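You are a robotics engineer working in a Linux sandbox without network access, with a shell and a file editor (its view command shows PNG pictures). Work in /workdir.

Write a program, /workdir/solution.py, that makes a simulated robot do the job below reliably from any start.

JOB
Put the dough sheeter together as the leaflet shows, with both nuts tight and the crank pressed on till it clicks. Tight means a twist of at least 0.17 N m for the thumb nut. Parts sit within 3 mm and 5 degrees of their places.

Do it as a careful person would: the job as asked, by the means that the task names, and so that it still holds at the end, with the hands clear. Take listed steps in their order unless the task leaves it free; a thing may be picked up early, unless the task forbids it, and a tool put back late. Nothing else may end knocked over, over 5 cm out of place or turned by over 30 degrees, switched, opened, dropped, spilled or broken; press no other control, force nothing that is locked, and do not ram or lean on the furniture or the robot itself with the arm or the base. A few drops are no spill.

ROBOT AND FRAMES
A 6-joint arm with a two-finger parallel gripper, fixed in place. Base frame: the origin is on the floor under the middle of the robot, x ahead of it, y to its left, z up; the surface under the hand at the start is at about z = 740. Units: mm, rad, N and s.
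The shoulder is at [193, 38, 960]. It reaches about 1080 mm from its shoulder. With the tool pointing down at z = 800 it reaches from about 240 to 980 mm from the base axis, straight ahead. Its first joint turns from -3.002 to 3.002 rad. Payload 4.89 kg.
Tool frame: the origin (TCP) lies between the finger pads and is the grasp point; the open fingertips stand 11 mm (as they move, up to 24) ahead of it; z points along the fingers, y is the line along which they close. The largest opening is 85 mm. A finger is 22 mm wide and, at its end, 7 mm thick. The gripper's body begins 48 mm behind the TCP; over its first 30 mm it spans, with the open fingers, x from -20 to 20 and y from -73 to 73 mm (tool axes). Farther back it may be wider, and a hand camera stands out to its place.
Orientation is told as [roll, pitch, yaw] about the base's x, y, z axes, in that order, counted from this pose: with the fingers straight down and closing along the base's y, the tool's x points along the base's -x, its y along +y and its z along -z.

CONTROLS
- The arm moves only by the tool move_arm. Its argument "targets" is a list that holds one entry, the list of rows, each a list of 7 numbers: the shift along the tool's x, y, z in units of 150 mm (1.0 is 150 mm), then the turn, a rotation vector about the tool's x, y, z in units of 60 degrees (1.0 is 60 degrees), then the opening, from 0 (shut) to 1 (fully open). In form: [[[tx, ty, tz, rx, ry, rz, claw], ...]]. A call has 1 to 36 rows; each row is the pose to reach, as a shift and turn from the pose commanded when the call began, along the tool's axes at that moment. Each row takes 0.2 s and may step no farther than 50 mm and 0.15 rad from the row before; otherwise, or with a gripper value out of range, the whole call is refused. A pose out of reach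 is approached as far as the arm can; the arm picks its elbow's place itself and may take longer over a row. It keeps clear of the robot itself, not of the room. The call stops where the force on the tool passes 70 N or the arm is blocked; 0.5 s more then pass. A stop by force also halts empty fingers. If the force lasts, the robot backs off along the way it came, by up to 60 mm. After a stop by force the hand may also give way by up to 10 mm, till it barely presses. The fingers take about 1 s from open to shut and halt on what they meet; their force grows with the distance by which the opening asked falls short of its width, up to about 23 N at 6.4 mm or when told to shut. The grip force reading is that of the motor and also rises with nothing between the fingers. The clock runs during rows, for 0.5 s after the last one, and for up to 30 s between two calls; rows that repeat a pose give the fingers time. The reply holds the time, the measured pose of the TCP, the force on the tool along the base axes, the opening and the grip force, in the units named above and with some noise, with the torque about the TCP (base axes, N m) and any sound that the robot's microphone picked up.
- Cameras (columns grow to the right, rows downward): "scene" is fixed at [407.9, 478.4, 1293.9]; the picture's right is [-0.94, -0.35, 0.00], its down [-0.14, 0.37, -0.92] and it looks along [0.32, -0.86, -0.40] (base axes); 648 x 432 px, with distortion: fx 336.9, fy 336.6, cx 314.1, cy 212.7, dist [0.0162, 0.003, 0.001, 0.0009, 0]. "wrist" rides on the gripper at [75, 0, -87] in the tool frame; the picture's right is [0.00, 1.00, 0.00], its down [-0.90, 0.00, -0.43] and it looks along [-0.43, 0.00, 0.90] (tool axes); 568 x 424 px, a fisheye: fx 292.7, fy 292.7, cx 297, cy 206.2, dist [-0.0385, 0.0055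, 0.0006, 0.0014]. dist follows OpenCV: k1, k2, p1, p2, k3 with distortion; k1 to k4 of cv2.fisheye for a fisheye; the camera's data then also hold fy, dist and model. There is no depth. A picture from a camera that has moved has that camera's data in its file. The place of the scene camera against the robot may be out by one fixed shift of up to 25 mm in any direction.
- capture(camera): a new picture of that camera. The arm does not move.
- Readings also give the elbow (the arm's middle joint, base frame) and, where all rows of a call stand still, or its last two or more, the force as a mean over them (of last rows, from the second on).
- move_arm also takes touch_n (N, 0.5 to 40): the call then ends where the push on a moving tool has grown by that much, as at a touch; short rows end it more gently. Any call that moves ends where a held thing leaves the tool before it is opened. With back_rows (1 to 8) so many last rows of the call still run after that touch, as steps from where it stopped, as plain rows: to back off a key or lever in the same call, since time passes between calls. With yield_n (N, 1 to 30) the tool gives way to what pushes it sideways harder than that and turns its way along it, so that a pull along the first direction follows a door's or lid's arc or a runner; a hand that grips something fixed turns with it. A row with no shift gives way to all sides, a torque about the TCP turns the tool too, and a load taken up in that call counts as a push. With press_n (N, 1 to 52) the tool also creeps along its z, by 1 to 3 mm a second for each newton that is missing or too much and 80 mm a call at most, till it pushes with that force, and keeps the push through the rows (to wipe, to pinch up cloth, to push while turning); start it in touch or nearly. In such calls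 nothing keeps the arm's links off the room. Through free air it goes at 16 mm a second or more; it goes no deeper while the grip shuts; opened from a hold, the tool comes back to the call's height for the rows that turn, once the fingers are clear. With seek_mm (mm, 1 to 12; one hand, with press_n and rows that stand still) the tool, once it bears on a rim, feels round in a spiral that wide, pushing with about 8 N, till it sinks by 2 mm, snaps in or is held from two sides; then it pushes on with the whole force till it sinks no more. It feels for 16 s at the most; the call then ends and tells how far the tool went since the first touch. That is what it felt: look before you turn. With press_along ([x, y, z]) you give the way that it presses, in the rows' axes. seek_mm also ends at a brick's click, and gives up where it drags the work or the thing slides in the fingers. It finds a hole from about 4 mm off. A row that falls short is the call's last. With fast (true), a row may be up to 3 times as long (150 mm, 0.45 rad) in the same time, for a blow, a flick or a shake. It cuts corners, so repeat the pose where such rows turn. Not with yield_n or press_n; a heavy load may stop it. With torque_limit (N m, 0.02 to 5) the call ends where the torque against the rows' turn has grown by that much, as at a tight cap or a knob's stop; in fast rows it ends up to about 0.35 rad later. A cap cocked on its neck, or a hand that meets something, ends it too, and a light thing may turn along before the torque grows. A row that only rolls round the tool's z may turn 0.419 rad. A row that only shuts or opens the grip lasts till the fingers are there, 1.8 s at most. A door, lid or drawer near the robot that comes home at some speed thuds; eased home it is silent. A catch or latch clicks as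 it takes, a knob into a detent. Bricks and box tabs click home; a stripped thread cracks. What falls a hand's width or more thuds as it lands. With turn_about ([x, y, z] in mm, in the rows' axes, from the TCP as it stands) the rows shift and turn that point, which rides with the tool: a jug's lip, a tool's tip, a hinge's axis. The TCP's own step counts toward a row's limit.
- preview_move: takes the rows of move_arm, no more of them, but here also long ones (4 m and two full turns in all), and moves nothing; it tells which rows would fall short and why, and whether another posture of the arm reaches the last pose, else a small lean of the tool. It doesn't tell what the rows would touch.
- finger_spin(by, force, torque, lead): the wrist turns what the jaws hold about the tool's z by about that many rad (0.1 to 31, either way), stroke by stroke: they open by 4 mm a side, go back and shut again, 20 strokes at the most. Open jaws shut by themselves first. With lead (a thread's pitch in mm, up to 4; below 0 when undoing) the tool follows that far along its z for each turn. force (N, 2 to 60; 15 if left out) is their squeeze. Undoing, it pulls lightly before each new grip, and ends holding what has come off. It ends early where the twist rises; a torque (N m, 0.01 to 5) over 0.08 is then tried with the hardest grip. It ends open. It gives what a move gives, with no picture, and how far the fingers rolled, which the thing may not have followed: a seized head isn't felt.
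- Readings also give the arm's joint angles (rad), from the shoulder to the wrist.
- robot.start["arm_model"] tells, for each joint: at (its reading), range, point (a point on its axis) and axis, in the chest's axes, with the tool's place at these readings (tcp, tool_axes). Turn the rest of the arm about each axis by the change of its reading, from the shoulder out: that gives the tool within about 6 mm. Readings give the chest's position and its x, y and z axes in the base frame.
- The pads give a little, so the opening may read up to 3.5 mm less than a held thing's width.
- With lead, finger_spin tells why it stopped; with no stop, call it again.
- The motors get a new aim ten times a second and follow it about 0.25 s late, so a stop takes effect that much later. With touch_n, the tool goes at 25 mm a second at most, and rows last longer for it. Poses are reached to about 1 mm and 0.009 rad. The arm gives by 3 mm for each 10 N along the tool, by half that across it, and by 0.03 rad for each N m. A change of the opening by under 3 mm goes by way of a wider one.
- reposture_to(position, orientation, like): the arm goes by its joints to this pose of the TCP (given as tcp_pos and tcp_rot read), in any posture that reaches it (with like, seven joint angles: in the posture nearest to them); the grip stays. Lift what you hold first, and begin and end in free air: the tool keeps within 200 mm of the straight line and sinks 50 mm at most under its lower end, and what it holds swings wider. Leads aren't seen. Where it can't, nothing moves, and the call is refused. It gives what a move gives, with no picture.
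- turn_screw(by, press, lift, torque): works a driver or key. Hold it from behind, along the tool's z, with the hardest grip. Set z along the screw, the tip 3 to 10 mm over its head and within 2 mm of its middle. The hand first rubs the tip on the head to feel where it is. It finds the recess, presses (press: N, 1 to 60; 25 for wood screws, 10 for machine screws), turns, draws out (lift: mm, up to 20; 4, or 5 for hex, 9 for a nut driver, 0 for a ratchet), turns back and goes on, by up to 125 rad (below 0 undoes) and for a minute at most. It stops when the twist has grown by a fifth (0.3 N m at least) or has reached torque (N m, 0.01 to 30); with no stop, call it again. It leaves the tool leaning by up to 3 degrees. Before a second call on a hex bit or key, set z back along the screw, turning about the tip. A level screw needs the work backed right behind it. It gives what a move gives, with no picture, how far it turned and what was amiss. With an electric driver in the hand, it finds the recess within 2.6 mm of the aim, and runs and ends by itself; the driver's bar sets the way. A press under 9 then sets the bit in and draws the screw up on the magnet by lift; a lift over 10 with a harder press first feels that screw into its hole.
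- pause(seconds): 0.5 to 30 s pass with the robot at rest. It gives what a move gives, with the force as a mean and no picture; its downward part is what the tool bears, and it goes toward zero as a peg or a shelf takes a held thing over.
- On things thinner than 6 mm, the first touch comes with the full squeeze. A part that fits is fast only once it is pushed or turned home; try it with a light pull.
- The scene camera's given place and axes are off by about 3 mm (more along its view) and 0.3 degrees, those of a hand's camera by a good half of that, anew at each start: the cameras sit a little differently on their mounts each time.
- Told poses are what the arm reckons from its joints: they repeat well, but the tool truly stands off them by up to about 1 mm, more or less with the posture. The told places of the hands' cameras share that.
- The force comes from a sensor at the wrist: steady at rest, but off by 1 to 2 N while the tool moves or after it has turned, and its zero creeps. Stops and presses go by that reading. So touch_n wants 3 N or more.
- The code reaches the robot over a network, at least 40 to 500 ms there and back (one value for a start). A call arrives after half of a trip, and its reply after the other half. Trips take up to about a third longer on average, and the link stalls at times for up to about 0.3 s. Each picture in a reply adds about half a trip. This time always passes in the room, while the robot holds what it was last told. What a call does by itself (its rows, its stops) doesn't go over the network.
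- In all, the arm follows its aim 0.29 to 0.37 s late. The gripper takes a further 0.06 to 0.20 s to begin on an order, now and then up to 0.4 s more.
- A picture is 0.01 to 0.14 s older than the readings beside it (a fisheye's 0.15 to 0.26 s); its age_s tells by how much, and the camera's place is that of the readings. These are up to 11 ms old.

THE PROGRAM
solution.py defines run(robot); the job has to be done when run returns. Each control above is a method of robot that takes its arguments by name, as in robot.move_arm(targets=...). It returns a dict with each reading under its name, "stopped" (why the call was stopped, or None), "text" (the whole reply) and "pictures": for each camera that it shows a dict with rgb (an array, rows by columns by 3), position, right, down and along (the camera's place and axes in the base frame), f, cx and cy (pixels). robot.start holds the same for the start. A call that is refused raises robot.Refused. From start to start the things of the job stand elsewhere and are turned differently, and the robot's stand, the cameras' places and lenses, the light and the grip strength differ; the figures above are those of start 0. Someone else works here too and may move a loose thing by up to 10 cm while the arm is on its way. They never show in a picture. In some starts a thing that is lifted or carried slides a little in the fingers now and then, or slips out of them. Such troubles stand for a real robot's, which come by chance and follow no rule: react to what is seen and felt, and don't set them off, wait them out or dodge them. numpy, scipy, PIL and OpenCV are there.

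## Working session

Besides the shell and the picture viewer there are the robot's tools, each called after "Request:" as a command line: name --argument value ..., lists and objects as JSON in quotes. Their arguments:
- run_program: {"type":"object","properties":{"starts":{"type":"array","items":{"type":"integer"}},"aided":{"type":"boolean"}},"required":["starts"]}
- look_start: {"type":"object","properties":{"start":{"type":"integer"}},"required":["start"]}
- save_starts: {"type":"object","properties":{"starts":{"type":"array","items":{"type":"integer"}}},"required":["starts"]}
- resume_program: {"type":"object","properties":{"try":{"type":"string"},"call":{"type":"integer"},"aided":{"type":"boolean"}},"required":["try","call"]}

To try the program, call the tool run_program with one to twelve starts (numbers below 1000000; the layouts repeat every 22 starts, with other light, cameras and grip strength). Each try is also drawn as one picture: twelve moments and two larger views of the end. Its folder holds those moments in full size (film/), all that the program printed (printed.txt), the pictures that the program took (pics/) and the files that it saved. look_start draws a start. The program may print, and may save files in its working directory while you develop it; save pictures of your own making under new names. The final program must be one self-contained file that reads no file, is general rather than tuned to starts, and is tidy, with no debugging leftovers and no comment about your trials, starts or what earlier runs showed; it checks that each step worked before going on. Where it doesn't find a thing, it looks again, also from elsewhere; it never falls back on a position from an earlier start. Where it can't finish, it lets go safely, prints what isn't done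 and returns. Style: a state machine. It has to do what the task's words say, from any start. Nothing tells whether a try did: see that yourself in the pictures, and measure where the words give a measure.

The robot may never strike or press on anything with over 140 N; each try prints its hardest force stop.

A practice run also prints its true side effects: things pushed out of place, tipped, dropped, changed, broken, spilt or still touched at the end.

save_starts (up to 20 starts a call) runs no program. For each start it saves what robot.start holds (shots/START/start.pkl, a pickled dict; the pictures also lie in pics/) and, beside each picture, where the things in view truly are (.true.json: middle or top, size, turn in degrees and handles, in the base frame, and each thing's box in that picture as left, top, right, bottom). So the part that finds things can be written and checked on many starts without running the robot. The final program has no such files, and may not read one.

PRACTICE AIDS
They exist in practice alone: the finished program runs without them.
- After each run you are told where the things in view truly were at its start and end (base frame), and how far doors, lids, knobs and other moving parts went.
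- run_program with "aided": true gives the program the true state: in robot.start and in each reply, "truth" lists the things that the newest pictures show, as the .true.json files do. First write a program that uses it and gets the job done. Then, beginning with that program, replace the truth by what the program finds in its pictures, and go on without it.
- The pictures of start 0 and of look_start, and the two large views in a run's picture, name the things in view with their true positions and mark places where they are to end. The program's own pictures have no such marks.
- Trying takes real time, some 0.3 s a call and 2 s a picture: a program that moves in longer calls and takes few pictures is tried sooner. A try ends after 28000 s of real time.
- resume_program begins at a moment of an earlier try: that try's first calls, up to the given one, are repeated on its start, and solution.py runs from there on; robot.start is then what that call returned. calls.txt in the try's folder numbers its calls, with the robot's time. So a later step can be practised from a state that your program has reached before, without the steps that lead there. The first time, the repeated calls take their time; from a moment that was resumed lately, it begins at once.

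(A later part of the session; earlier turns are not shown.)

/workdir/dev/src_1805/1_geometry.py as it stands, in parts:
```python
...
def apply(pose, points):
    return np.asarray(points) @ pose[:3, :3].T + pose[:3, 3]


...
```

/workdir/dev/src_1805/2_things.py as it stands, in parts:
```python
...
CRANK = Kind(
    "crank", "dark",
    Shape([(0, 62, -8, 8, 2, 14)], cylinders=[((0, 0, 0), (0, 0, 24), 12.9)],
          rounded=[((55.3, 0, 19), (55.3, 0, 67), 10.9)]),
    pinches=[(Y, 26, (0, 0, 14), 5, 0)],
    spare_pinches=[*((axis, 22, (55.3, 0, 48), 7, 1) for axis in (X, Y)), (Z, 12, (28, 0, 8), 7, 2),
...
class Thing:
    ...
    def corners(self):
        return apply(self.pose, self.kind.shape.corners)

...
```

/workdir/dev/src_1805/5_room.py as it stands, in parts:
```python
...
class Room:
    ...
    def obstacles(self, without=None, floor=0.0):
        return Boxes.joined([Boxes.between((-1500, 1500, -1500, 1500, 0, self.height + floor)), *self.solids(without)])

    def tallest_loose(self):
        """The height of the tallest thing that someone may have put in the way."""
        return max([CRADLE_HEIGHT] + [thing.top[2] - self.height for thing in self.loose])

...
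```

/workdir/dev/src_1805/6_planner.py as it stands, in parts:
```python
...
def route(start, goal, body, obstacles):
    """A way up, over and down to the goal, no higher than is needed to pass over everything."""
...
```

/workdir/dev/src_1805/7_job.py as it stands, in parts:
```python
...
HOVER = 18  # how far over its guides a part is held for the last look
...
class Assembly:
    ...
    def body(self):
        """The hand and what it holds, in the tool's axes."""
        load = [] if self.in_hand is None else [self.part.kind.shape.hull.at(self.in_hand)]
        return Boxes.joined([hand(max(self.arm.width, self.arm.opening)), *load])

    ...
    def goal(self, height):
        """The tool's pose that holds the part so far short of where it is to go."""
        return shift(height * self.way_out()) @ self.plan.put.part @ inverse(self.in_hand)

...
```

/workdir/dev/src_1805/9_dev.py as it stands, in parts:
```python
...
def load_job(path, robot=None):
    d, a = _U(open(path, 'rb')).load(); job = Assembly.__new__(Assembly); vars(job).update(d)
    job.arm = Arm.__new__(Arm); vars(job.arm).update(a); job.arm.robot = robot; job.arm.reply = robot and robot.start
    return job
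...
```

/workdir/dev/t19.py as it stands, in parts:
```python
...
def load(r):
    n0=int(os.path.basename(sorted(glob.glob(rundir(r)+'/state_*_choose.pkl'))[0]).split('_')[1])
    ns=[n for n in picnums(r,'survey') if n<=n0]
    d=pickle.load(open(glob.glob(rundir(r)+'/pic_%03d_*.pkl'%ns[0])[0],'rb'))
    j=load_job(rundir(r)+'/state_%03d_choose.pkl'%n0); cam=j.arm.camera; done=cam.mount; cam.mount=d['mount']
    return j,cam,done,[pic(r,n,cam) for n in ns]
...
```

Request:
run_program --starts '[87,88,89,90,91,92,93,94,95]'

```text
start 87: the program ran to its end; ended at 1812 s after 513 calls; force stops 0; side effects: sheeter crank on the floor; picture: runs/034_start87/film.png
truly, at the start (base frame, mm): feed table middle [558.0, -469.0, 789.0], turned -133.0 degrees; take-off table middle [767.0, -406.0, 772.0], turned 75.0 degrees; flour pan middle [185.0, -809.0, 751.0], turned -128.0 degrees; bed block middle [605.0, -335.0, 751.0], turned 41.0 degrees; bed block middle [283.0, -997.0, 751.0], turned -101.0 degrees; gap block middle [640.0, -524.0, 761.0], turned -48.0 degrees; gap block middle [109.0, -977.0, 761.0], turned -147.0 degrees; top block middle [51.0, -814.0, 750.0], turned -134.0 degrees; top block middle [362.0, -841.0, 750.0], turned 64.0 degrees; plain roller middle [509.0, -311.0, 774.0], turned -42.0 degrees; drive roller middle [443.0, -271.0, 774.0], turned -32.0 degrees; finger guard middle [239.0, -865.0, 776.0], turned -135.0 degrees; cap bar middle [415.0, -769.0, 746.0], turned 16.0 degrees; cap bar middle [114.0, -750.0, 746.0], turned 1.0 degrees; thumb nut middle [540.0, -600.0, 748.0], turned -66.0 degrees; thumb nut middle [233.0, -419.0, 748.0], turned -164.0 degrees
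truly, at the end (base frame, mm): feed table middle [393.0, -626.0, 803.0], turned -135.0 degrees; take-off table middle [314.0, -548.0, 786.0], turned 45.0 degrees; flour pan middle [354.0, -587.0, 765.0], turned -135.0 degrees; bed block middle [424.0, -518.0, 811.0], turned 45.0 degrees; bed block middle [284.0, -657.0, 811.0], turned 45.0 degrees; gap block middle [424.0, -517.0, 843.0], turned -135.0 degrees; gap block middle [284.0, -658.0, 843.0], turned -135.0 degrees; top block middle [284.0, -657.0, 875.0], turned 44.0 degrees; top block middle [424.0, -517.0, 875.0], turned 45.0 degrees; plain roller middle [354.0, -587.0, 865.0], turned -45.0 degrees; drive roller middle [342.0, -599.0, 822.0], turned 135.0 degrees; finger guard middle [373.0, -607.0, 882.0], turned -135.0 degrees; cap bar middle [424.0, -517.0, 894.0], turned 45.0 degrees; cap bar middle [283.0, -657.0, 894.0], turned 45.0 degrees; thumb nut middle [403.0, -496.0, 908.0], turned -110.0 degrees; thumb nut middle [263.0, -636.0, 908.0], turned 161.0 degrees
right bed block: stopped in row 32: the held thing left the tool; the commanded pose is now the measured one
right bed block: stopped in row 12: the held thing left the tool; the commanded pose is now the measured one
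left top block: stopped in row 8: the held thing left the tool; the commanded pose is now the measured one
right top block: stopped in row 16: the held thing left the tool; the commanded pose is now the measured one
right top block: stopped in row 31: the held thing left the tool; the commanded pose is now the measured one
crank: stopped in row 9: the held thing left the tool; the commanded pose is now the measured one
crank: it can't be made out
crank: there is no way to grip it
crank: it isn't where it was
crank: it wasn't found
crank: it isn't where it was
crank: it wasn't found
crank: it wasn't found
Not done: the crank isn't in its place.

start 88: the program ran to its end; ended at 1149 s after 346 calls; force stops 0; side effects: none; picture: runs/034_start88/film.png
truly, at the start (base frame, mm): feed table middle [756.0, -345.0, 789.0], turned -127.0 degrees; take-off table middle [663.0, -314.0, 772.0], turned -137.0 degrees; flour pan middle [441.0, -848.0, 751.0], turned -174.0 degrees; bed block middle [878.0, -218.0, 751.0], turned -4.0 degrees; bed block middle [271.0, -442.0, 751.0], turned 109.0 degrees; gap block middle [878.0, -363.0, 761.0], turned 41.0 degrees; gap block middle [223.0, -497.0, 761.0], turned -96.0 degrees; top block middle [350.0, -623.0, 750.0], turned 172.0 degrees; top block middle [152.0, -543.0, 750.0], turned -11.0 degrees; plain roller middle [656.0, -180.0, 774.0], turned -44.0 degrees; drive roller middle [592.0, -138.0, 774.0], turned -34.0 degrees; finger guard middle [391.0, -669.0, 776.0], turned -136.0 degrees; cap bar middle [166.0, -607.0, 746.0], turned 131.0 degrees; cap bar middle [109.0, -691.0, 746.0], turned 59.0 degrees; thumb nut middle [430.0, -279.0, 748.0], turned -2.0 degrees; thumb nut middle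 [332.0, -542.0, 748.0], turned -139.0 degrees
truly, at the end (base frame, mm): feed table middle [535.0, -485.0, 803.0], turned 45.0 degrees; take-off table middle [456.0, -406.0, 786.0], turned -135.0 degrees; flour pan middle [495.0, -445.0, 765.0], turned -135.0 degrees; bed block middle [425.0, -515.0, 811.0], turned 45.0 degrees; gap block middle [565.0, -375.0, 843.0], turned 45.0 degrees; gap block middle [425.0, -515.0, 843.0], turned -135.0 degrees; top block middle [565.0, -376.0, 875.0], turned -135.0 degrees; top block middle [425.0, -516.0, 875.0], turned 45.0 degrees; plain roller middle [494.0, -446.0, 865.0], turned -45.0 degrees; drive roller middle [484.0, -456.0, 822.0], turned -45.0 degrees; finger guard middle [515.0, -465.0, 882.0], turned -135.0 degrees; cap bar middle [565.0, -375.0, 894.0], turned -135.0 degrees; cap bar middle [425.0, -515.0, 894.0], turned 45.0 degrees; thumb nut middle [544.0, -355.0, 908.0], turned -19.0 degrees; thumb nut middle [404.0, -495.0, 908.0], turned -173.0 degrees; crank middle [379.0, -561.0, 795.0], turned 134.0 degrees
right gap block: it has been moved
plain roller: stopped in row 3: the held thing left the tool; the commanded pose is now the measured one
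The dough sheeter is put together.

start 89: the program ran to its end; ended at 1122 s after 329 calls; force stops 0; side effects: none; picture: runs/034_start89/film.png
truly, at the start (base frame, mm): feed table middle [788.0, -372.0, 789.0], turned 121.0 degrees; take-off table middle [645.0, -275.0, 772.0], turned -135.0 degrees; flour pan middle [338.0, -623.0, 751.0], turned -130.0 degrees; bed block middle [861.0, -164.0, 751.0], turned -46.0 degrees; bed block middle [164.0, -670.0, 751.0], turned -59.0 degrees; gap block middle [869.0, -301.0, 761.0], turned -7.0 degrees; gap block middle [436.0, -828.0, 761.0], turned -75.0 degrees; top block middle [200.0, -489.0, 750.0], turned -157.0 degrees; top block middle [465.0, -735.0, 750.0], turned -170.0 degrees; plain roller middle [662.0, -136.0, 774.0], turned -43.0 degrees; drive roller middle [597.0, -95.0, 774.0], turned -33.0 degrees; finger guard middle [389.0, -707.0, 776.0], turned -135.0 degrees; cap bar middle [315.0, -524.0, 746.0], turned -161.0 degrees; cap bar middle [303.0, -799.0, 746.0], turned 45.0 degrees; thumb nut middle [241.0, -538.0, 748.0], turned 165.0 degrees; thumb nut middle [167.0, -599.0, 748.0], turned -66.0 degrees
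truly, at the end (base frame, mm): feed table middle [535.0, -485.0, 803.0], turned 45.0 degrees; take-off table middle [455.0, -405.0, 786.0], turned 45.0 degrees; bed block middle [425.0, -516.0, 811.0], turned 45.0 degrees; gap block middle [425.0, -516.0, 843.0], turned -135.0 degrees; top block middle [425.0, -516.0, 875.0], turned -135.0 degrees; top block middle [566.0, -376.0, 875.0], turned -135.0 degrees; plain roller middle [495.0, -446.0, 865.0], turned -45.0 degrees; drive roller middle [484.0, -457.0, 822.0], turned -45.0 degrees; finger guard middle [515.0, -465.0, 882.0], turned -135.0 degrees; cap bar middle [565.0, -376.0, 894.0], turned -135.0 degrees; cap bar middle [424.0, -516.0, 894.0], turned 45.0 degrees; thumb nut middle [544.0, -355.0, 908.0], turned -167.0 degrees; thumb nut middle [404.0, -495.0, 908.0], turned -63.0 degrees; crank middle [379.0, -561.0, 795.0], turned -44.0 degrees; guard rest middle [384.0, -714.0, 751.0], turned -135.0 degrees; sheeter frame middle [495.0, -446.0, 825.0], turned -135.0 degrees
left bed block: stopped in row 20: the held thing left the tool; the commanded pose is now the measured one
The dough sheeter is put together.

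start 90: the program ran to its end; ended at 1120 s after 339 calls; force stops 0; side effects: none; picture: runs/034_start90/film.png
truly, at the start (base frame, mm): feed table middle [777.0, -595.0, 789.0], turned 159.0 degrees; take-off table middle [692.0, -469.0, 772.0], turned -125.0 degrees; flour pan middle [268.0, -851.0, 751.0], turned 49.0 degrees; bed block middle [850.0, -364.0, 751.0], turned -33.0 degrees; bed block middle [288.0, -671.0, 751.0], turned -153.0 degrees; gap block middle [816.0, -511.0, 761.0], turned 50.0 degrees; gap block middle [337.0, -725.0, 761.0], turned 15.0 degrees; top block middle [347.0, -524.0, 750.0], turned 19.0 degrees; top block middle [116.0, -910.0, 750.0], turned -125.0 degrees; plain roller middle [593.0, -365.0, 774.0], turned -47.0 degrees; drive roller middle [531.0, -320.0, 774.0], turned -37.0 degrees; finger guard middle [367.0, -905.0, 776.0], turned -131.0 degrees; cap bar middle [155.0, -692.0, 746.0], turned 110.0 degrees; cap bar middle [166.0, -819.0, 746.0], turned -47.0 degrees; thumb nut middle [643.0, -674.0, 748.0], turned 46.0 degrees; thumb nut middle [535.0, -748.0, 748.0], turned 86.0 degrees
truly, at the end (base frame, mm): feed table middle [500.0, -662.0, 803.0], turned 45.0 degrees; take-off table middle [420.0, -583.0, 786.0], turned -135.0 degrees; flour pan middle [460.0, -623.0, 765.0], turned 45.0 degrees; bed block middle [390.0, -693.0, 811.0], turned -135.0 degrees; gap block middle [390.0, -692.0, 843.0], turned 45.0 degrees; gap block middle [530.0, -552.0, 843.0], turned 45.0 degrees; top block middle [530.0, -552.0, 875.0], turned 45.0 degrees; top block middle [389.0, -693.0, 875.0], turned -134.0 degrees; plain roller middle [460.0, -622.0, 865.0], turned 135.0 degrees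; drive roller middle [448.0, -634.0, 822.0], turned -45.0 degrees; finger guard middle [479.0, -643.0, 882.0], turned -135.0 degrees; cap bar middle [530.0, -552.0, 894.0], turned -135.0 degrees; cap bar middle [390.0, -693.0, 894.0], turned 45.0 degrees; thumb nut middle [509.0, -532.0, 908.0], turned 29.0 degrees; thumb nut middle [369.0, -672.0, 908.0], turned 59.0 degrees; crank middle [344.0, -739.0, 795.0], turned -39.0 degrees
take-off table: stopped in row 9: the held thing left the tool; the commanded pose is now the measured one
finger guard: it didn't go down to its seat
The dough sheeter is put together.

start 91: the program ran to its end; ended at 1168 s after 345 calls; force stops 0; side effects: none; picture: runs/034_start91/film.png
truly, at the start (base frame, mm): feed table middle [707.0, -425.0, 789.0], turned -48.0 degrees; take-off table middle [614.0, -516.0, 772.0], turned 51.0 degrees; flour pan middle [199.0, -746.0, 751.0], turned -136.0 degrees; bed block middle [546.0, -433.0, 751.0], turned -37.0 degrees; bed block middle [446.0, -638.0, 751.0], turned 107.0 degrees; gap block middle [740.0, -331.0, 761.0], turned -149.0 degrees; gap block middle [356.0, -806.0, 761.0], turned -123.0 degrees; top block middle [62.0, -849.0, 750.0], turned -94.0 degrees; top block middle [37.0, -739.0, 750.0], turned -73.0 degrees; plain roller middle [560.0, -267.0, 774.0], turned -62.0 degrees; drive roller middle [511.0, -207.0, 774.0], turned -52.0 degrees; finger guard middle [234.0, -799.0, 776.0], turned -137.0 degrees; cap bar middle [133.0, -520.0, 746.0], turned -125.0 degrees; cap bar middle [91.0, -653.0, 746.0], turned -110.0 degrees; thumb nut middle [236.0, -375.0, 748.0], turned 79.0 degrees; thumb nut middle [169.0, -607.0, 748.0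], turned 170.0 degrees
truly, at the end (base frame, mm): feed table middle [394.0, -556.0, 803.0], turned -135.0 degrees; take-off table middle [315.0, -477.0, 786.0], turned 45.0 degrees; flour pan middle [354.0, -516.0, 765.0], turned 45.0 degrees; bed block middle [283.0, -587.0, 811.0], turned 45.0 degrees; gap block middle [424.0, -446.0, 843.0], turned -135.0 degrees; gap block middle [284.0, -587.0, 843.0], turned -135.0 degrees; top block middle [283.0, -586.0, 875.0], turned -135.0 degrees; top block middle [424.0, -446.0, 875.0], turned 45.0 degrees; plain roller middle [354.0, -516.0, 865.0], turned -45.0 degrees; drive roller middle [343.0, -527.0, 822.0], turned -45.0 degrees; finger guard middle [374.0, -536.0, 882.0], turned -135.0 degrees; cap bar middle [423.0, -447.0, 894.0], turned -135.0 degrees; cap bar middle [283.0, -586.0, 894.0], turned -135.0 degrees; thumb nut middle [403.0, -426.0, 908.0], turned 72.0 degrees; thumb nut middle [263.0, -566.0, 908.0], turned 148.0 degrees; crank middle [238.0, -632.0, 795.0], turned 126.0 degrees
right bed block: stopped in row 16: the held thing left the tool; the commanded pose is now the measured one
The dough sheeter is put together.

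start 92: the program ran to its end; ended at 1108 s after 342 calls; force stops 0; side effects: none; picture: runs/034_start92/film.png
truly, at the start (base frame, mm): feed table middle [703.0, -513.0, 789.0], turned -47.0 degrees; take-off table middle [616.0, -413.0, 772.0], turned -133.0 degrees; flour pan middle [246.0, -775.0, 751.0], turned -135.0 degrees; bed block middle [797.0, -404.0, 751.0], turned -130.0 degrees; bed block middle [482.0, -772.0, 751.0], turned 169.0 degrees; gap block middle [526.0, -708.0, 761.0], turned 152.0 degrees; gap block middle [101.0, -638.0, 761.0], turned -51.0 degrees; top block middle [120.0, -885.0, 750.0], turned -6.0 degrees; top block middle [151.0, -725.0, 750.0], turned 167.0 degrees; plain roller middle [563.0, -310.0, 774.0], turned -47.0 degrees; drive roller middle [501.0, -265.0, 774.0], turned -37.0 degrees; finger guard middle [254.0, -867.0, 776.0], turned -143.0 degrees; cap bar middle [225.0, -659.0, 746.0], turned -147.0 degrees; cap bar middle [324.0, -958.0, 746.0], turned 145.0 degrees; thumb nut middle [148.0, -600.0, 748.0], turned -145.0 degrees; thumb nut middle [260.0, -544.0, 748.0], turned -59.0 degrees
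truly, at the end (base frame, mm): feed table middle [464.0, -627.0, 803.0], turned -135.0 degrees; take-off table middle [384.0, -547.0, 786.0], turned -135.0 degrees; flour pan middle [424.0, -587.0, 765.0], turned -135.0 degrees; bed block middle [354.0, -657.0, 811.0], turned -135.0 degrees; gap block middle [354.0, -657.0, 843.0], turned 45.0 degrees; top block middle [354.0, -657.0, 875.0], turned 45.0 degrees; top block middle [495.0, -517.0, 875.0], turned -135.0 degrees; plain roller middle [425.0, -587.0, 865.0], turned 135.0 degrees; drive roller middle [413.0, -598.0, 822.0], turned -45.0 degrees; finger guard middle [444.0, -607.0, 882.0], turned -135.0 degrees; cap bar middle [494.0, -518.0, 894.0], turned -135.0 degrees; cap bar middle [353.0, -657.0, 894.0], turned -136.0 degrees; thumb nut middle [334.0, -636.0, 908.0], turned -153.0 degrees; thumb nut middle [474.0, -497.0, 908.0], turned -64.0 degrees; crank middle [309.0, -703.0, 795.0], turned 134.0 degrees; sheeter frame middle [424.0, -587.0, 825.0], turned -135.0 degrees
take-off table: stopped in row 23: the held thing left the tool; the commanded pose is now the measured one
feed table: it didn't go down to its seat
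feed table: it didn't go down to its seat
left gap block: it has been moved
left gap block: it didn't go down to its seat
The dough sheeter is put together.

start 93: the program ran to its end; ended at 1088 s after 323 calls; force stops 0; side effects: none; picture: runs/034_start93/film.png
truly, at the start (base frame, mm): feed table middle [874.0, -367.0, 789.0], turned -131.0 degrees; take-off table middle [762.0, -337.0, 772.0], turned 43.0 degrees; flour pan middle [410.0, -717.0, 751.0], turned -122.0 degrees; bed block middle [778.0, -461.0, 751.0], turned -2.0 degrees; bed block middle [398.0, -449.0, 751.0], turned -121.0 degrees; gap block middle [1042.0, -355.0, 761.0], turned -123.0 degrees; gap block middle [639.0, -701.0, 761.0], turned -106.0 degrees; top block middle [361.0, -578.0, 750.0], turned 21.0 degrees; top block middle [539.0, -892.0, 750.0], turned 14.0 degrees; plain roller middle [715.0, -264.0, 774.0], turned -48.0 degrees; drive roller middle [654.0, -218.0, 774.0], turned -38.0 degrees; finger guard middle [454.0, -790.0, 776.0], turned -140.0 degrees; cap bar middle [143.0, -697.0, 746.0], turned 3.0 degrees; cap bar middle [320.0, -673.0, 746.0], turned 124.0 degrees; thumb nut middle [695.0, -604.0, 748.0], turned -6.0 degrees; thumb nut middle [257.0, -531.0, 748.0], turned -159.0 degrees
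truly, at the end (base frame, mm): feed table middle [606.0, -556.0, 803.0], turned 45.0 degrees; take-off table middle [526.0, -477.0, 786.0], turned -135.0 degrees; flour pan middle [566.0, -516.0, 765.0], turned -135.0 degrees; bed block middle [496.0, -586.0, 811.0], turned -135.0 degrees; gap block middle [496.0, -586.0, 843.0], turned -135.0 degrees; gap block middle [636.0, -446.0, 843.0], turned -135.0 degrees; top block middle [636.0, -446.0, 875.0], turned 45.0 degrees; top block middle [496.0, -586.0, 875.0], turned 45.0 degrees; plain roller middle [565.0, -516.0, 865.0], turned -45.0 degrees; drive roller middle [555.0, -527.0, 822.0], turned -45.0 degrees; finger guard middle [586.0, -536.0, 882.0], turned -135.0 degrees; cap bar middle [496.0, -585.0, 894.0], turned 45.0 degrees; cap bar middle [635.0, -446.0, 894.0], turned -135.0 degrees; thumb nut middle [615.0, -426.0, 908.0], turned -22.0 degrees; thumb nut middle [475.0, -566.0, 908.0], turned -177.0 degrees; crank middle [450.0, -632.0, 795.0], turned -43.0 degrees
right gap block: it has been moved
The dough sheeter is put together.

start 94: the program ran to its end; ended at 982 s after 285 calls; force stops 0; side effects: none; picture: runs/034_start94/film.png
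truly, at the start (base frame, mm): feed table middle [561.0, -608.0, 789.0], turned -141.0 degrees; take-off table middle [644.0, -383.0, 772.0], turned -21.0 degrees; flour pan middle [258.0, -705.0, 751.0], turned -131.0 degrees; bed block middle [768.0, -289.0, 751.0], turned 135.0 degrees; bed block middle [426.0, -785.0, 751.0], turned 119.0 degrees; gap block middle [788.0, -440.0, 761.0], turned -42.0 degrees; gap block middle [327.0, -361.0, 761.0], turned 164.0 degrees; top block middle [121.0, -792.0, 750.0], turned -61.0 degrees; top block middle [39.0, -807.0, 750.0], turned -24.0 degrees; plain roller middle [583.0, -228.0, 774.0], turned -44.0 degrees; drive roller middle [518.0, -186.0, 774.0], turned -34.0 degrees; finger guard middle [318.0, -778.0, 776.0], turned -135.0 degrees; cap bar middle [191.0, -477.0, 746.0], turned 116.0 degrees; cap bar middle [151.0, -664.0, 746.0], turned 66.0 degrees; thumb nut middle [177.0, -587.0, 748.0], turned -27.0 degrees; thumb nut middle [433.0, -710.0, 748.0], turned -41.0 degrees
truly, at the end (base frame, mm): feed table middle [464.0, -556.0, 803.0], turned 45.0 degrees; take-off table middle [385.0, -477.0, 786.0], turned -135.0 degrees; flour pan middle [425.0, -516.0, 765.0], turned -135.0 degrees; bed block middle [354.0, -587.0, 811.0], turned -135.0 degrees; gap block middle [354.0, -586.0, 843.0], turned -135.0 degrees; top block middle [494.0, -446.0, 875.0], turned 45.0 degrees; top block middle [354.0, -586.0, 875.0], turned 44.0 degrees; plain roller middle [423.0, -517.0, 865.0], turned 135.0 degrees; drive roller middle [413.0, -527.0, 822.0], turned 135.0 degrees; finger guard middle [445.0, -536.0, 882.0], turned -135.0 degrees; cap bar middle [494.0, -446.0, 894.0], turned -135.0 degrees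; cap bar middle [354.0, -586.0, 894.0], turned 45.0 degrees; thumb nut middle [334.0, -566.0, 908.0], turned -35.0 degrees; thumb nut middle [474.0, -426.0, 908.0], turned -47.0 degrees; crank middle [309.0, -632.0, 795.0], turned 129.0 degrees; guard rest middle [319.0, -779.0, 751.0], turned -135.0 degrees
The dough sheeter is put together.

start 95: the program ran to its end; ended at 1417 s after 416 calls; force stops 0; side effects: none; picture: runs/034_start95/film.png
truly, at the start (base frame, mm): feed table middle [785.0, -329.0, 789.0], turned -120.0 degrees; take-off table middle [627.0, -247.0, 772.0], turned -134.0 degrees; flour pan middle [448.0, -671.0, 751.0], turned 46.0 degrees; bed block middle [800.0, -144.0, 751.0], turned 47.0 degrees; bed block middle [309.0, -299.0, 751.0], turned -77.0 degrees; gap block middle [666.0, -463.0, 761.0], turned -1.0 degrees; gap block middle [226.0, -669.0, 761.0], turned 114.0 degrees; top block middle [147.0, -720.0, 750.0], turned -44.0 degrees; top block middle [-17.0, -667.0, 750.0], turned 100.0 degrees; plain roller middle [589.0, -167.0, 774.0], turned -47.0 degrees; drive roller middle [527.0, -122.0, 774.0], turned -37.0 degrees; finger guard middle [327.0, -704.0, 776.0], turned -134.0 degrees; cap bar middle [284.0, -610.0, 746.0], turned 34.0 degrees; cap bar middle [187.0, -493.0, 746.0], turned -79.0 degrees; thumb nut middle [138.0, -443.0, 748.0], turned 2.0 degrees; thumb nut middle [240.0, -384.0, 748.0], turned -135.0 degrees
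truly, at the end (base frame, mm): feed table middle [464.0, -485.0, 803.0], turned 45.0 degrees; take-off table middle [385.0, -406.0, 786.0], turned 45.0 degrees; flour pan middle [424.0, -445.0, 765.0], turned 45.0 degrees; bed block middle [355.0, -516.0, 811.0], turned 45.0 degrees; gap block middle [495.0, -375.0, 843.0], turned 45.0 degrees; gap block middle [354.0, -516.0, 843.0], turned -135.0 degrees; top block middle [495.0, -376.0, 875.0], turned 45.0 degrees; top block middle [354.0, -516.0, 875.0], turned -135.0 degrees; plain roller middle [424.0, -446.0, 865.0], turned -45.0 degrees; drive roller middle [414.0, -457.0, 822.0], turned -45.0 degrees; finger guard middle [444.0, -466.0, 882.0], turned -135.0 degrees; cap bar middle [494.0, -375.0, 894.0], turned 45.0 degrees; cap bar middle [355.0, -516.0, 894.0], turned -135.0 degrees; thumb nut middle [334.0, -495.0, 908.0], turned -17.0 degrees; thumb nut middle [474.0, -355.0, 908.0], turned -137.0 degrees; crank middle [309.0, -561.0, 795.0], turned 135.0 degrees
flour pan: stopped in row 7: the held thing left the tool; the commanded pose is now the measured one
feed table: it has been moved
left bed block: stopped in row 5: the held thing left the tool; the commanded pose is now the measured one
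right gap block: stopped in row 7: the held thing left the tool; the commanded pose is now the measured one
right gap block: stopped in row 9: the held thing left the tool; the commanded pose is now the measured one
The dough sheeter is put together.
```

```bash
cd /workdir/runs/034_start87; ls; ls pics | grep png | tail -100 | tr '\n' ' '; cat printed.txt | tail -10; grep -n -v -E "move_arm$|capture$" calls.txt | tail -20
```

```text
calls.txt
film
film.png
pics
printed.txt
solution.py
288_wrist.png 290_wrist.png 292_wrist.png 294_wrist.png 301_wrist.png 303_wrist.png 305_wrist.png 307_wrist.png 310_wrist.png 317_wrist.png 319_wrist.png 321_wrist.png 323_wrist.png 326_wrist.png 335_wrist.png 337_wrist.png 339_wrist.png 341_wrist.png 345_wrist.png 354_wrist.png 356_wrist.png 358_wrist.png 360_wrist.png 363_wrist.png 368_wrist.png 373_wrist.png 375_wrist.png 377_wrist.png 379_wrist.png 385_wrist.png 390_wrist.png 392_wrist.png 394_wrist.png 399_wrist.png 404_wrist.png 406_wrist.png 409_wrist.png 414_wrist.png 425_wrist.png 427_wrist.png 429_wrist.png 434_wrist.png 446_wrist.png 448_wrist.png 450_wrist.png 456_wrist.png 458_wrist.png 460_wrist.png 462_wrist.png 464_wrist.png 466_wrist.png 469_wrist.png 471_wrist.png 473_wrist.png 475_wrist.png 477_wrist.png 479_wrist.png 481_wrist.png 483_wrist.png 486_wrist.png 488_wrist.png 490_wrist.png 492_wrist.png 494_wrist.png 496_wrist.png 498_wrist.png 500_wrist.png 502_wrist.png 504_wrist.png 507_wrist.png 509_wrist.png 511_wrist.png 513_wrist.png 515_wrist.png 517_wrist.png 519_wrist.png 521_wrist.png 523_wrist.png 525_wrist.png 527_wrist.png 529_wrist.png 532_wrist.png 534_wrist.png 536_wrist.png 538_wrist.png 540_wrist.png 542_wrist.png 544_wrist.png 546_wrist.png 548_wrist.png 550_wrist.png 552_wrist.png 554_wrist.png 556_wrist.png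 558_wrist.png 560_wrist.png 562_wrist.png 564_wrist.png 567_wrist.png 569_wrist.png right top block: stopped in row 31: the held thing left the tool; the commanded pose is now the measured one
crank: stopped in row 9: the held thing left the tool; the commanded pose is now the measured one
crank: it can't be made out
crank: there is no way to grip it
crank: it isn't where it was
crank: it wasn't found
crank: it isn't where it was
crank: it wasn't found
crank: it wasn't found
Not done: the crank isn't in its place.
371:371 1071.5 s finger_spin
372:372 1135.4 s finger_spin
373:373 1169.9 s finger_spin
389:389 1265.1 s finger_spin
390:390 1327.4 s finger_spin
391:391 1362.0 s finger_spin
```

View /workdir/runs/034_start87/film.png

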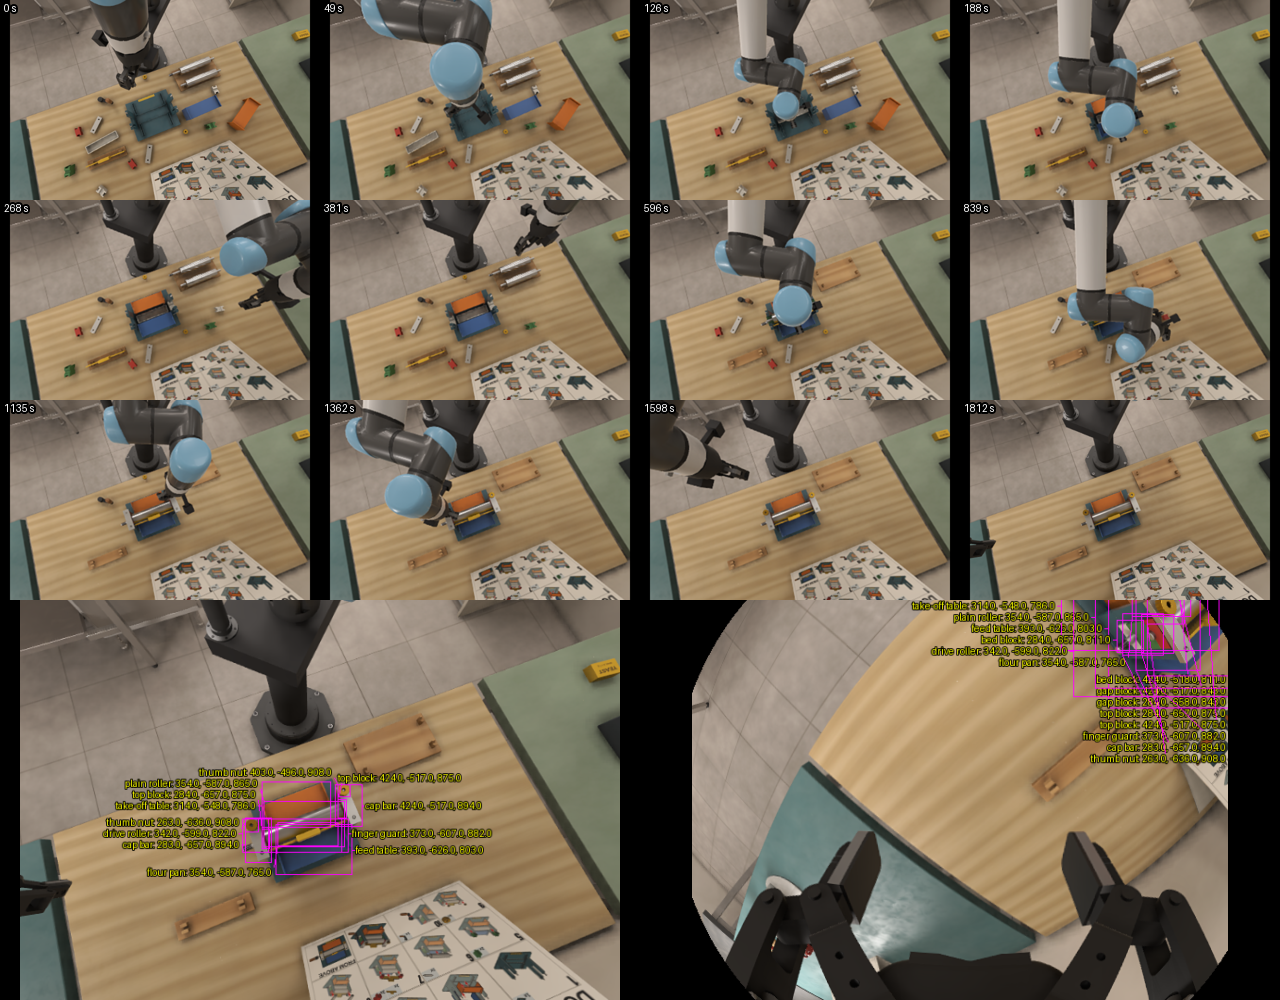

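```bash
cd /workdir/runs/034_start87; python3 - <<'E'
import cv2,numpy as np,json
ns=[446,448,450,456,458,460,462,464,466]
ims=[]
for n in ns:
    im=cv2.imread(f'pics/{n}_wrist.png'); cv2.putText(im,str(n),(5,20),0,.7,(0,255,255),2); ims.append(im)
    try: print(n,json.load(open(f'pics/{n}_wrist.json'))['position'])
    except Exception as e: print(e)
cv2.imwrite('/workdir/v/m.png',np.vstack([np.hstack(ims[i:i+3]) for i in (0,3,6)]))
E
sed -n 391,415p calls.txt; cd /workdir/dev; cat > t54.py <<'E'
from dv import *
for d in sorted(glob.glob('/workdir/runs/03[01]_start*')):
    out=[]
    for f in sorted(glob.glob(d+'/state_*_carry.pkl')):
        j=load_job(f); j.arm.reply={'gripper_width':j.plan.grip.width}; room=j.room
        R=route(j.arm.aim,j.goal(HOVER+j.plan.final*j.part.kind.travel),j.body(),room.obstacles(floor=room.tallest_loose()))
        P=np.array([apply(q@j.in_hand,j.part.kind.shape.middle) for q in R])
        e=[cv2.pointPolygonTest(room.corners.astype(np.float32),p[:2].tolist(),True) for p in P]
        if j.part.kind is CRANK: print(d[-8:],' '.join('%d/%d'%(a,p[2]-740) for a,p in zip(e,P)))
        elif min(e)<30: out.append('%s %d(%d)'%(j.part.kind.name,min(e),e[0]))
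    print('    ',out)
E
OMP_NUM_THREADS=1 python3 t54.py
```

```text
446 [256.3, -564.0, 1063.1]
448 [96.0, -568.7, 1069.0]
450 [0.3, -639.8, 905.0]
456 [96.5, -568.7, 1068.5]
458 [376.7, -542.3, 993.4]
460 [235.7, -518.0, 1007.9]
462 [141.6, -625.1, 993.7]
464 [208.9, -503.3, 1170.2]
466 [270.4, -709.1, 1156.3]
391 1362.0 s finger_spin
392 1364.1 s move_arm
393 1366.2 s move_arm
394 1366.4 s capture
395 1370.1 s move_arm
396 1370.3 s capture
397 1378.9 s move_arm
398 1379.1 s capture
399 1382.7 s move_arm
400 1384.8 s move_arm
401 1386.6 s move_arm
402 1389.1 s move_arm
403 1394.9 s move_arm
404 1395.2 s capture
405 1403.4 s move_arm
406 1403.6 s capture
407 1407.8 s move_arm
408 1408.0 s capture
409 1412.2 s move_arm
410 1412.4 s capture
411 1429.9 s move_arm
412 1430.1 s capture
413 1433.5 s move_arm
414 1433.7 s capture
415 1437.5 s move_arm
_start74 43/78 43/103 44/103 47/103 51/102 56/102 61/101 67/101 73/100 79/100 86/100 94/99 102/99 110/99 119/99 128/99 138/99 147/99 157/100 166/100 176/101 185/102 194/102 203/104 211/105 219/106 226/107 230/109 232/109 232/82 232/54
_start74 232/81 232/109 231/108 229/107 226/105 222/104 217/102 212/101 207/100 201/100 196/99 189/99 183/99 177/99 171/99 166/100 160/100 155/101 150/101 146/102 142/102 140/103 139/103 139/77 139/50
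_start74 138/78 138/103 139/103 142/102 146/102 151/101 156/101 162/100 168/100 174/99 181/99 187/99 193/99 200/100 206/100 211/101 217/102 221/103 226/105 229/107 231/108 232/109 232/82 232/54
     []
_start75 182/68 182/83 180/83 177/83 173/83 168/83 165/83 161/83 157/83 154/83 151/83 149/83 148/83 148/67 148/51
_start75 148/78 148/103 148/103 148/103 148/102 148/102 149/101 149/101 150/101 151/100 152/100 154/100 156/100 159/99 162/99 165/99 169/99 173/99 178/99 182/100 187/100 192/100 197/101 202/101 207/102 211/103 216/103 220/104 223/105 226/107 229/108 231/109 231/109 231/82 231/54
     []
_start76 212/75 212/98 212/120 212/143 209/143 204/143 195/143 187/143 180/143 177/143 177/120 177/97 177/74 177/50
_start76 178/78 178/103 180/103 183/102 187/101 190/101 194/100 197/100 200/99 203/99 206/99 209/99 213/100 216/101 220/102 224/104 229/106 232/108 234/109 234/82 234/54
     ['gap block 28(28)']
_start77 141/68 141/83 140/83 138/83 136/83 134/83 132/83 130/83 129/83 128/83 127/83 127/83 127/83 127/83 128/83 129/83 130/83 131/83 133/83 134/83 136/83 138/83 139/83 140/83 140/67 140/51
_start77 139/78 139/103 142/103 147/102 155/101 163/100 170/100 178/99 185/99 192/99 199/100 205/100 212/102 218/104 225/106 229/108 231/109 231/82 231/55
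     []
_start78 96/68 96/83 98/83 102/83 108/83 113/83 118/83 123/83 127/83 131/83 135/83 137/83 138/83 138/67 138/51
_start78 139/78 139/103 142/103 147/102 153/101 160/101 166/100 172/100 178/99 183/99 189/99 194/100 200/100 206/101 212/103 218/104 224/107 228/108 230/109 230/82 230/54
     []
_start79 146/78 146/103 146/103 146/103 145/102 145/102 144/102 143/101 142/101 141/101 141/101 141/100 141/100 142/100 143/100 145/99 147/99 150/99 154/99 158/99 162/99 167/99 172/100 177/100 183/100 189/101 195/101 201/102 207/103 212/104 218/104 222/105 227/107 231/108 234/109 235/109 235/82 235/55
     []
_start80 106/78 106/103 106/103 107/103 107/102 108/102 108/102 109/101 110/101 112/101 114/100 116/100 119/100 123/100 127/99 131/99 136/99 142/99 148/99 155/99 161/100 168/100 175/100 182/101 189/102 196/102 203/103 209/104 215/105 221/106 226/108 229/109 230/109 230/82 230/55
     ['cap bar 23(23)']
_start81 68/73 68/93 70/93 73/93 79/93 84/93 90/93 96/93 101/93 107/93 113/93 119/93 125/93 130/93 135/93 139/93 141/93 141/72 141/51
_start81 143/78 143/103 145/103 150/102 157/102 163/101 170/100 175/100 181/99 186/99 192/99 197/99 202/100 207/101 213/102 219/104 225/106 229/108 231/109 231/82 231/55
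     []
_start82 112/78 112/103 115/103 121/102 130/102 139/101 149/100 158/100 168/99 177/99 186/99 195/100 203/100 211/101 219/102 225/104 231/106 235/108 236/109 236/82 236/55
     []
tart1001 143/68 143/83 142/83 140/83 137/83 135/83 133/83 131/83 129/83 128/83 127/83 127/83 127/83 127/83 128/83 128/83 129/83 131/83 132/83 134/83 135/83 137/83 138/83 139/83 139/67 139/51
tart1001 140/78 140/103 142/103 147/102 155/101 163/100 170/100 178/99 185/99 192/99 199/100 205/100 212/102 218/104 224/106 228/108 230/109 230/82 230/54
     []
tart2002 201/73 201/93 202/93 203/93 204/93 204/93 205/93 204/93 204/93 203/93 202/93 200/93 199/93 197/93 195/93 192/93 190/93 188/93 185/93 183/93 180/93 178/93 176/93 174/93 173/93 172/93 172/72 172/51
tart2002 172/78 172/103 177/103 185/102 199/101 213/101 228/100 243/100 245/99 244/99 242/99 241/100 239/100 237/101 235/103 233/104 231/107 230/108 230/109 230/82 230/55
     []
tart3003 156/68 156/83 154/83 152/83 149/83 146/83 143/83 140/83 138/83 137/83 135/83 134/83 134/83 133/83 133/83 133/83 134/83 134/83 135/83 136/83 137/83 139/83 139/83 140/83 140/67 140/51
tart3003 140/78 140/103 143/103 149/102 157/101 166/100 174/100 182/99 190/99 197/99 205/100 212/100 219/102 226/104 232/106 237/108 239/109 239/82 239/55
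     []
tart4004 206/68 206/83 206/83 207/83 208/83 209/83 209/83 209/83 208/83 207/83 206/83 205/83 203/83 201/83 199/83 197/83 194/83 192/83 190/83 187/83 185/83 183/83 181/83 179/83 178/83 177/83 177/67 177/51
tart4004 176/78 176/103 181/103 190/102 203/101 217/101 232/100 245/100 245/99 243/99 242/99 240/100 238/100 237/101 235/103 233/104 231/107 230/108 229/109 229/82 229/54
     []
tart5005 145/68 145/83 144/83 142/83 140/83 137/83 135/83 133/83 132/83 130/83 130/83 129/83 129/83 129/83 129/83 130/83 131/83 132/83 133/83 135/83 136/83 138/83 139/83 139/83 139/67 139/51
tart5005 139/78 139/103 142/103 147/102 155/101 163/100 171/100 178/99 185/99 193/99 200/100 206/100 213/102 219/104 226/106 230/108 232/109 232/82 232/55
     []
_start83 96/68 96/83 101/83 109/83 121/83 132/83 138/83 141/83 141/67 141/50
_start83 141/78 141/103 143/103 147/102 154/101 159/101 165/100 170/100 176/99 181/99 186/99 191/99 196/100 202/101 208/102 214/104 220/106 225/108 227/109 227/82 227/54
     ['thumb nut 1(1)']
_start84 271/78 271/103 278/103 292/103 313/103 335/103 357/103 338/103 316/103 295/103 273/103 252/103 231/103 210/103 190/103 176/103 170/103 170/77 170/51
_start84 171/78 171/103 173/103 177/102 183/102 188/101 192/101 196/100 200/100 203/99 205/99 208/99 210/99 213/99 215/100 218/100 220/101 223/102 227/104 230/105 234/107 238/108 239/109 239/82 239/55
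     []
     []
_start86 144/68 144/83 145/83 147/83 150/83 153/83 155/83 156/83 158/83 158/83 158/83 158/83 157/83 156/83 153/83 151/83 148/83 144/83 142/83 140/83 140/67 140/51
_start86 141/78 141/103 143/103 148/102 154/101 160/101 165/100 171/100 176/99 181/99 186/99 191/99 196/100 202/101 208/102 214/104 220/106 225/108 227/109 229/82 231/55
     []
```

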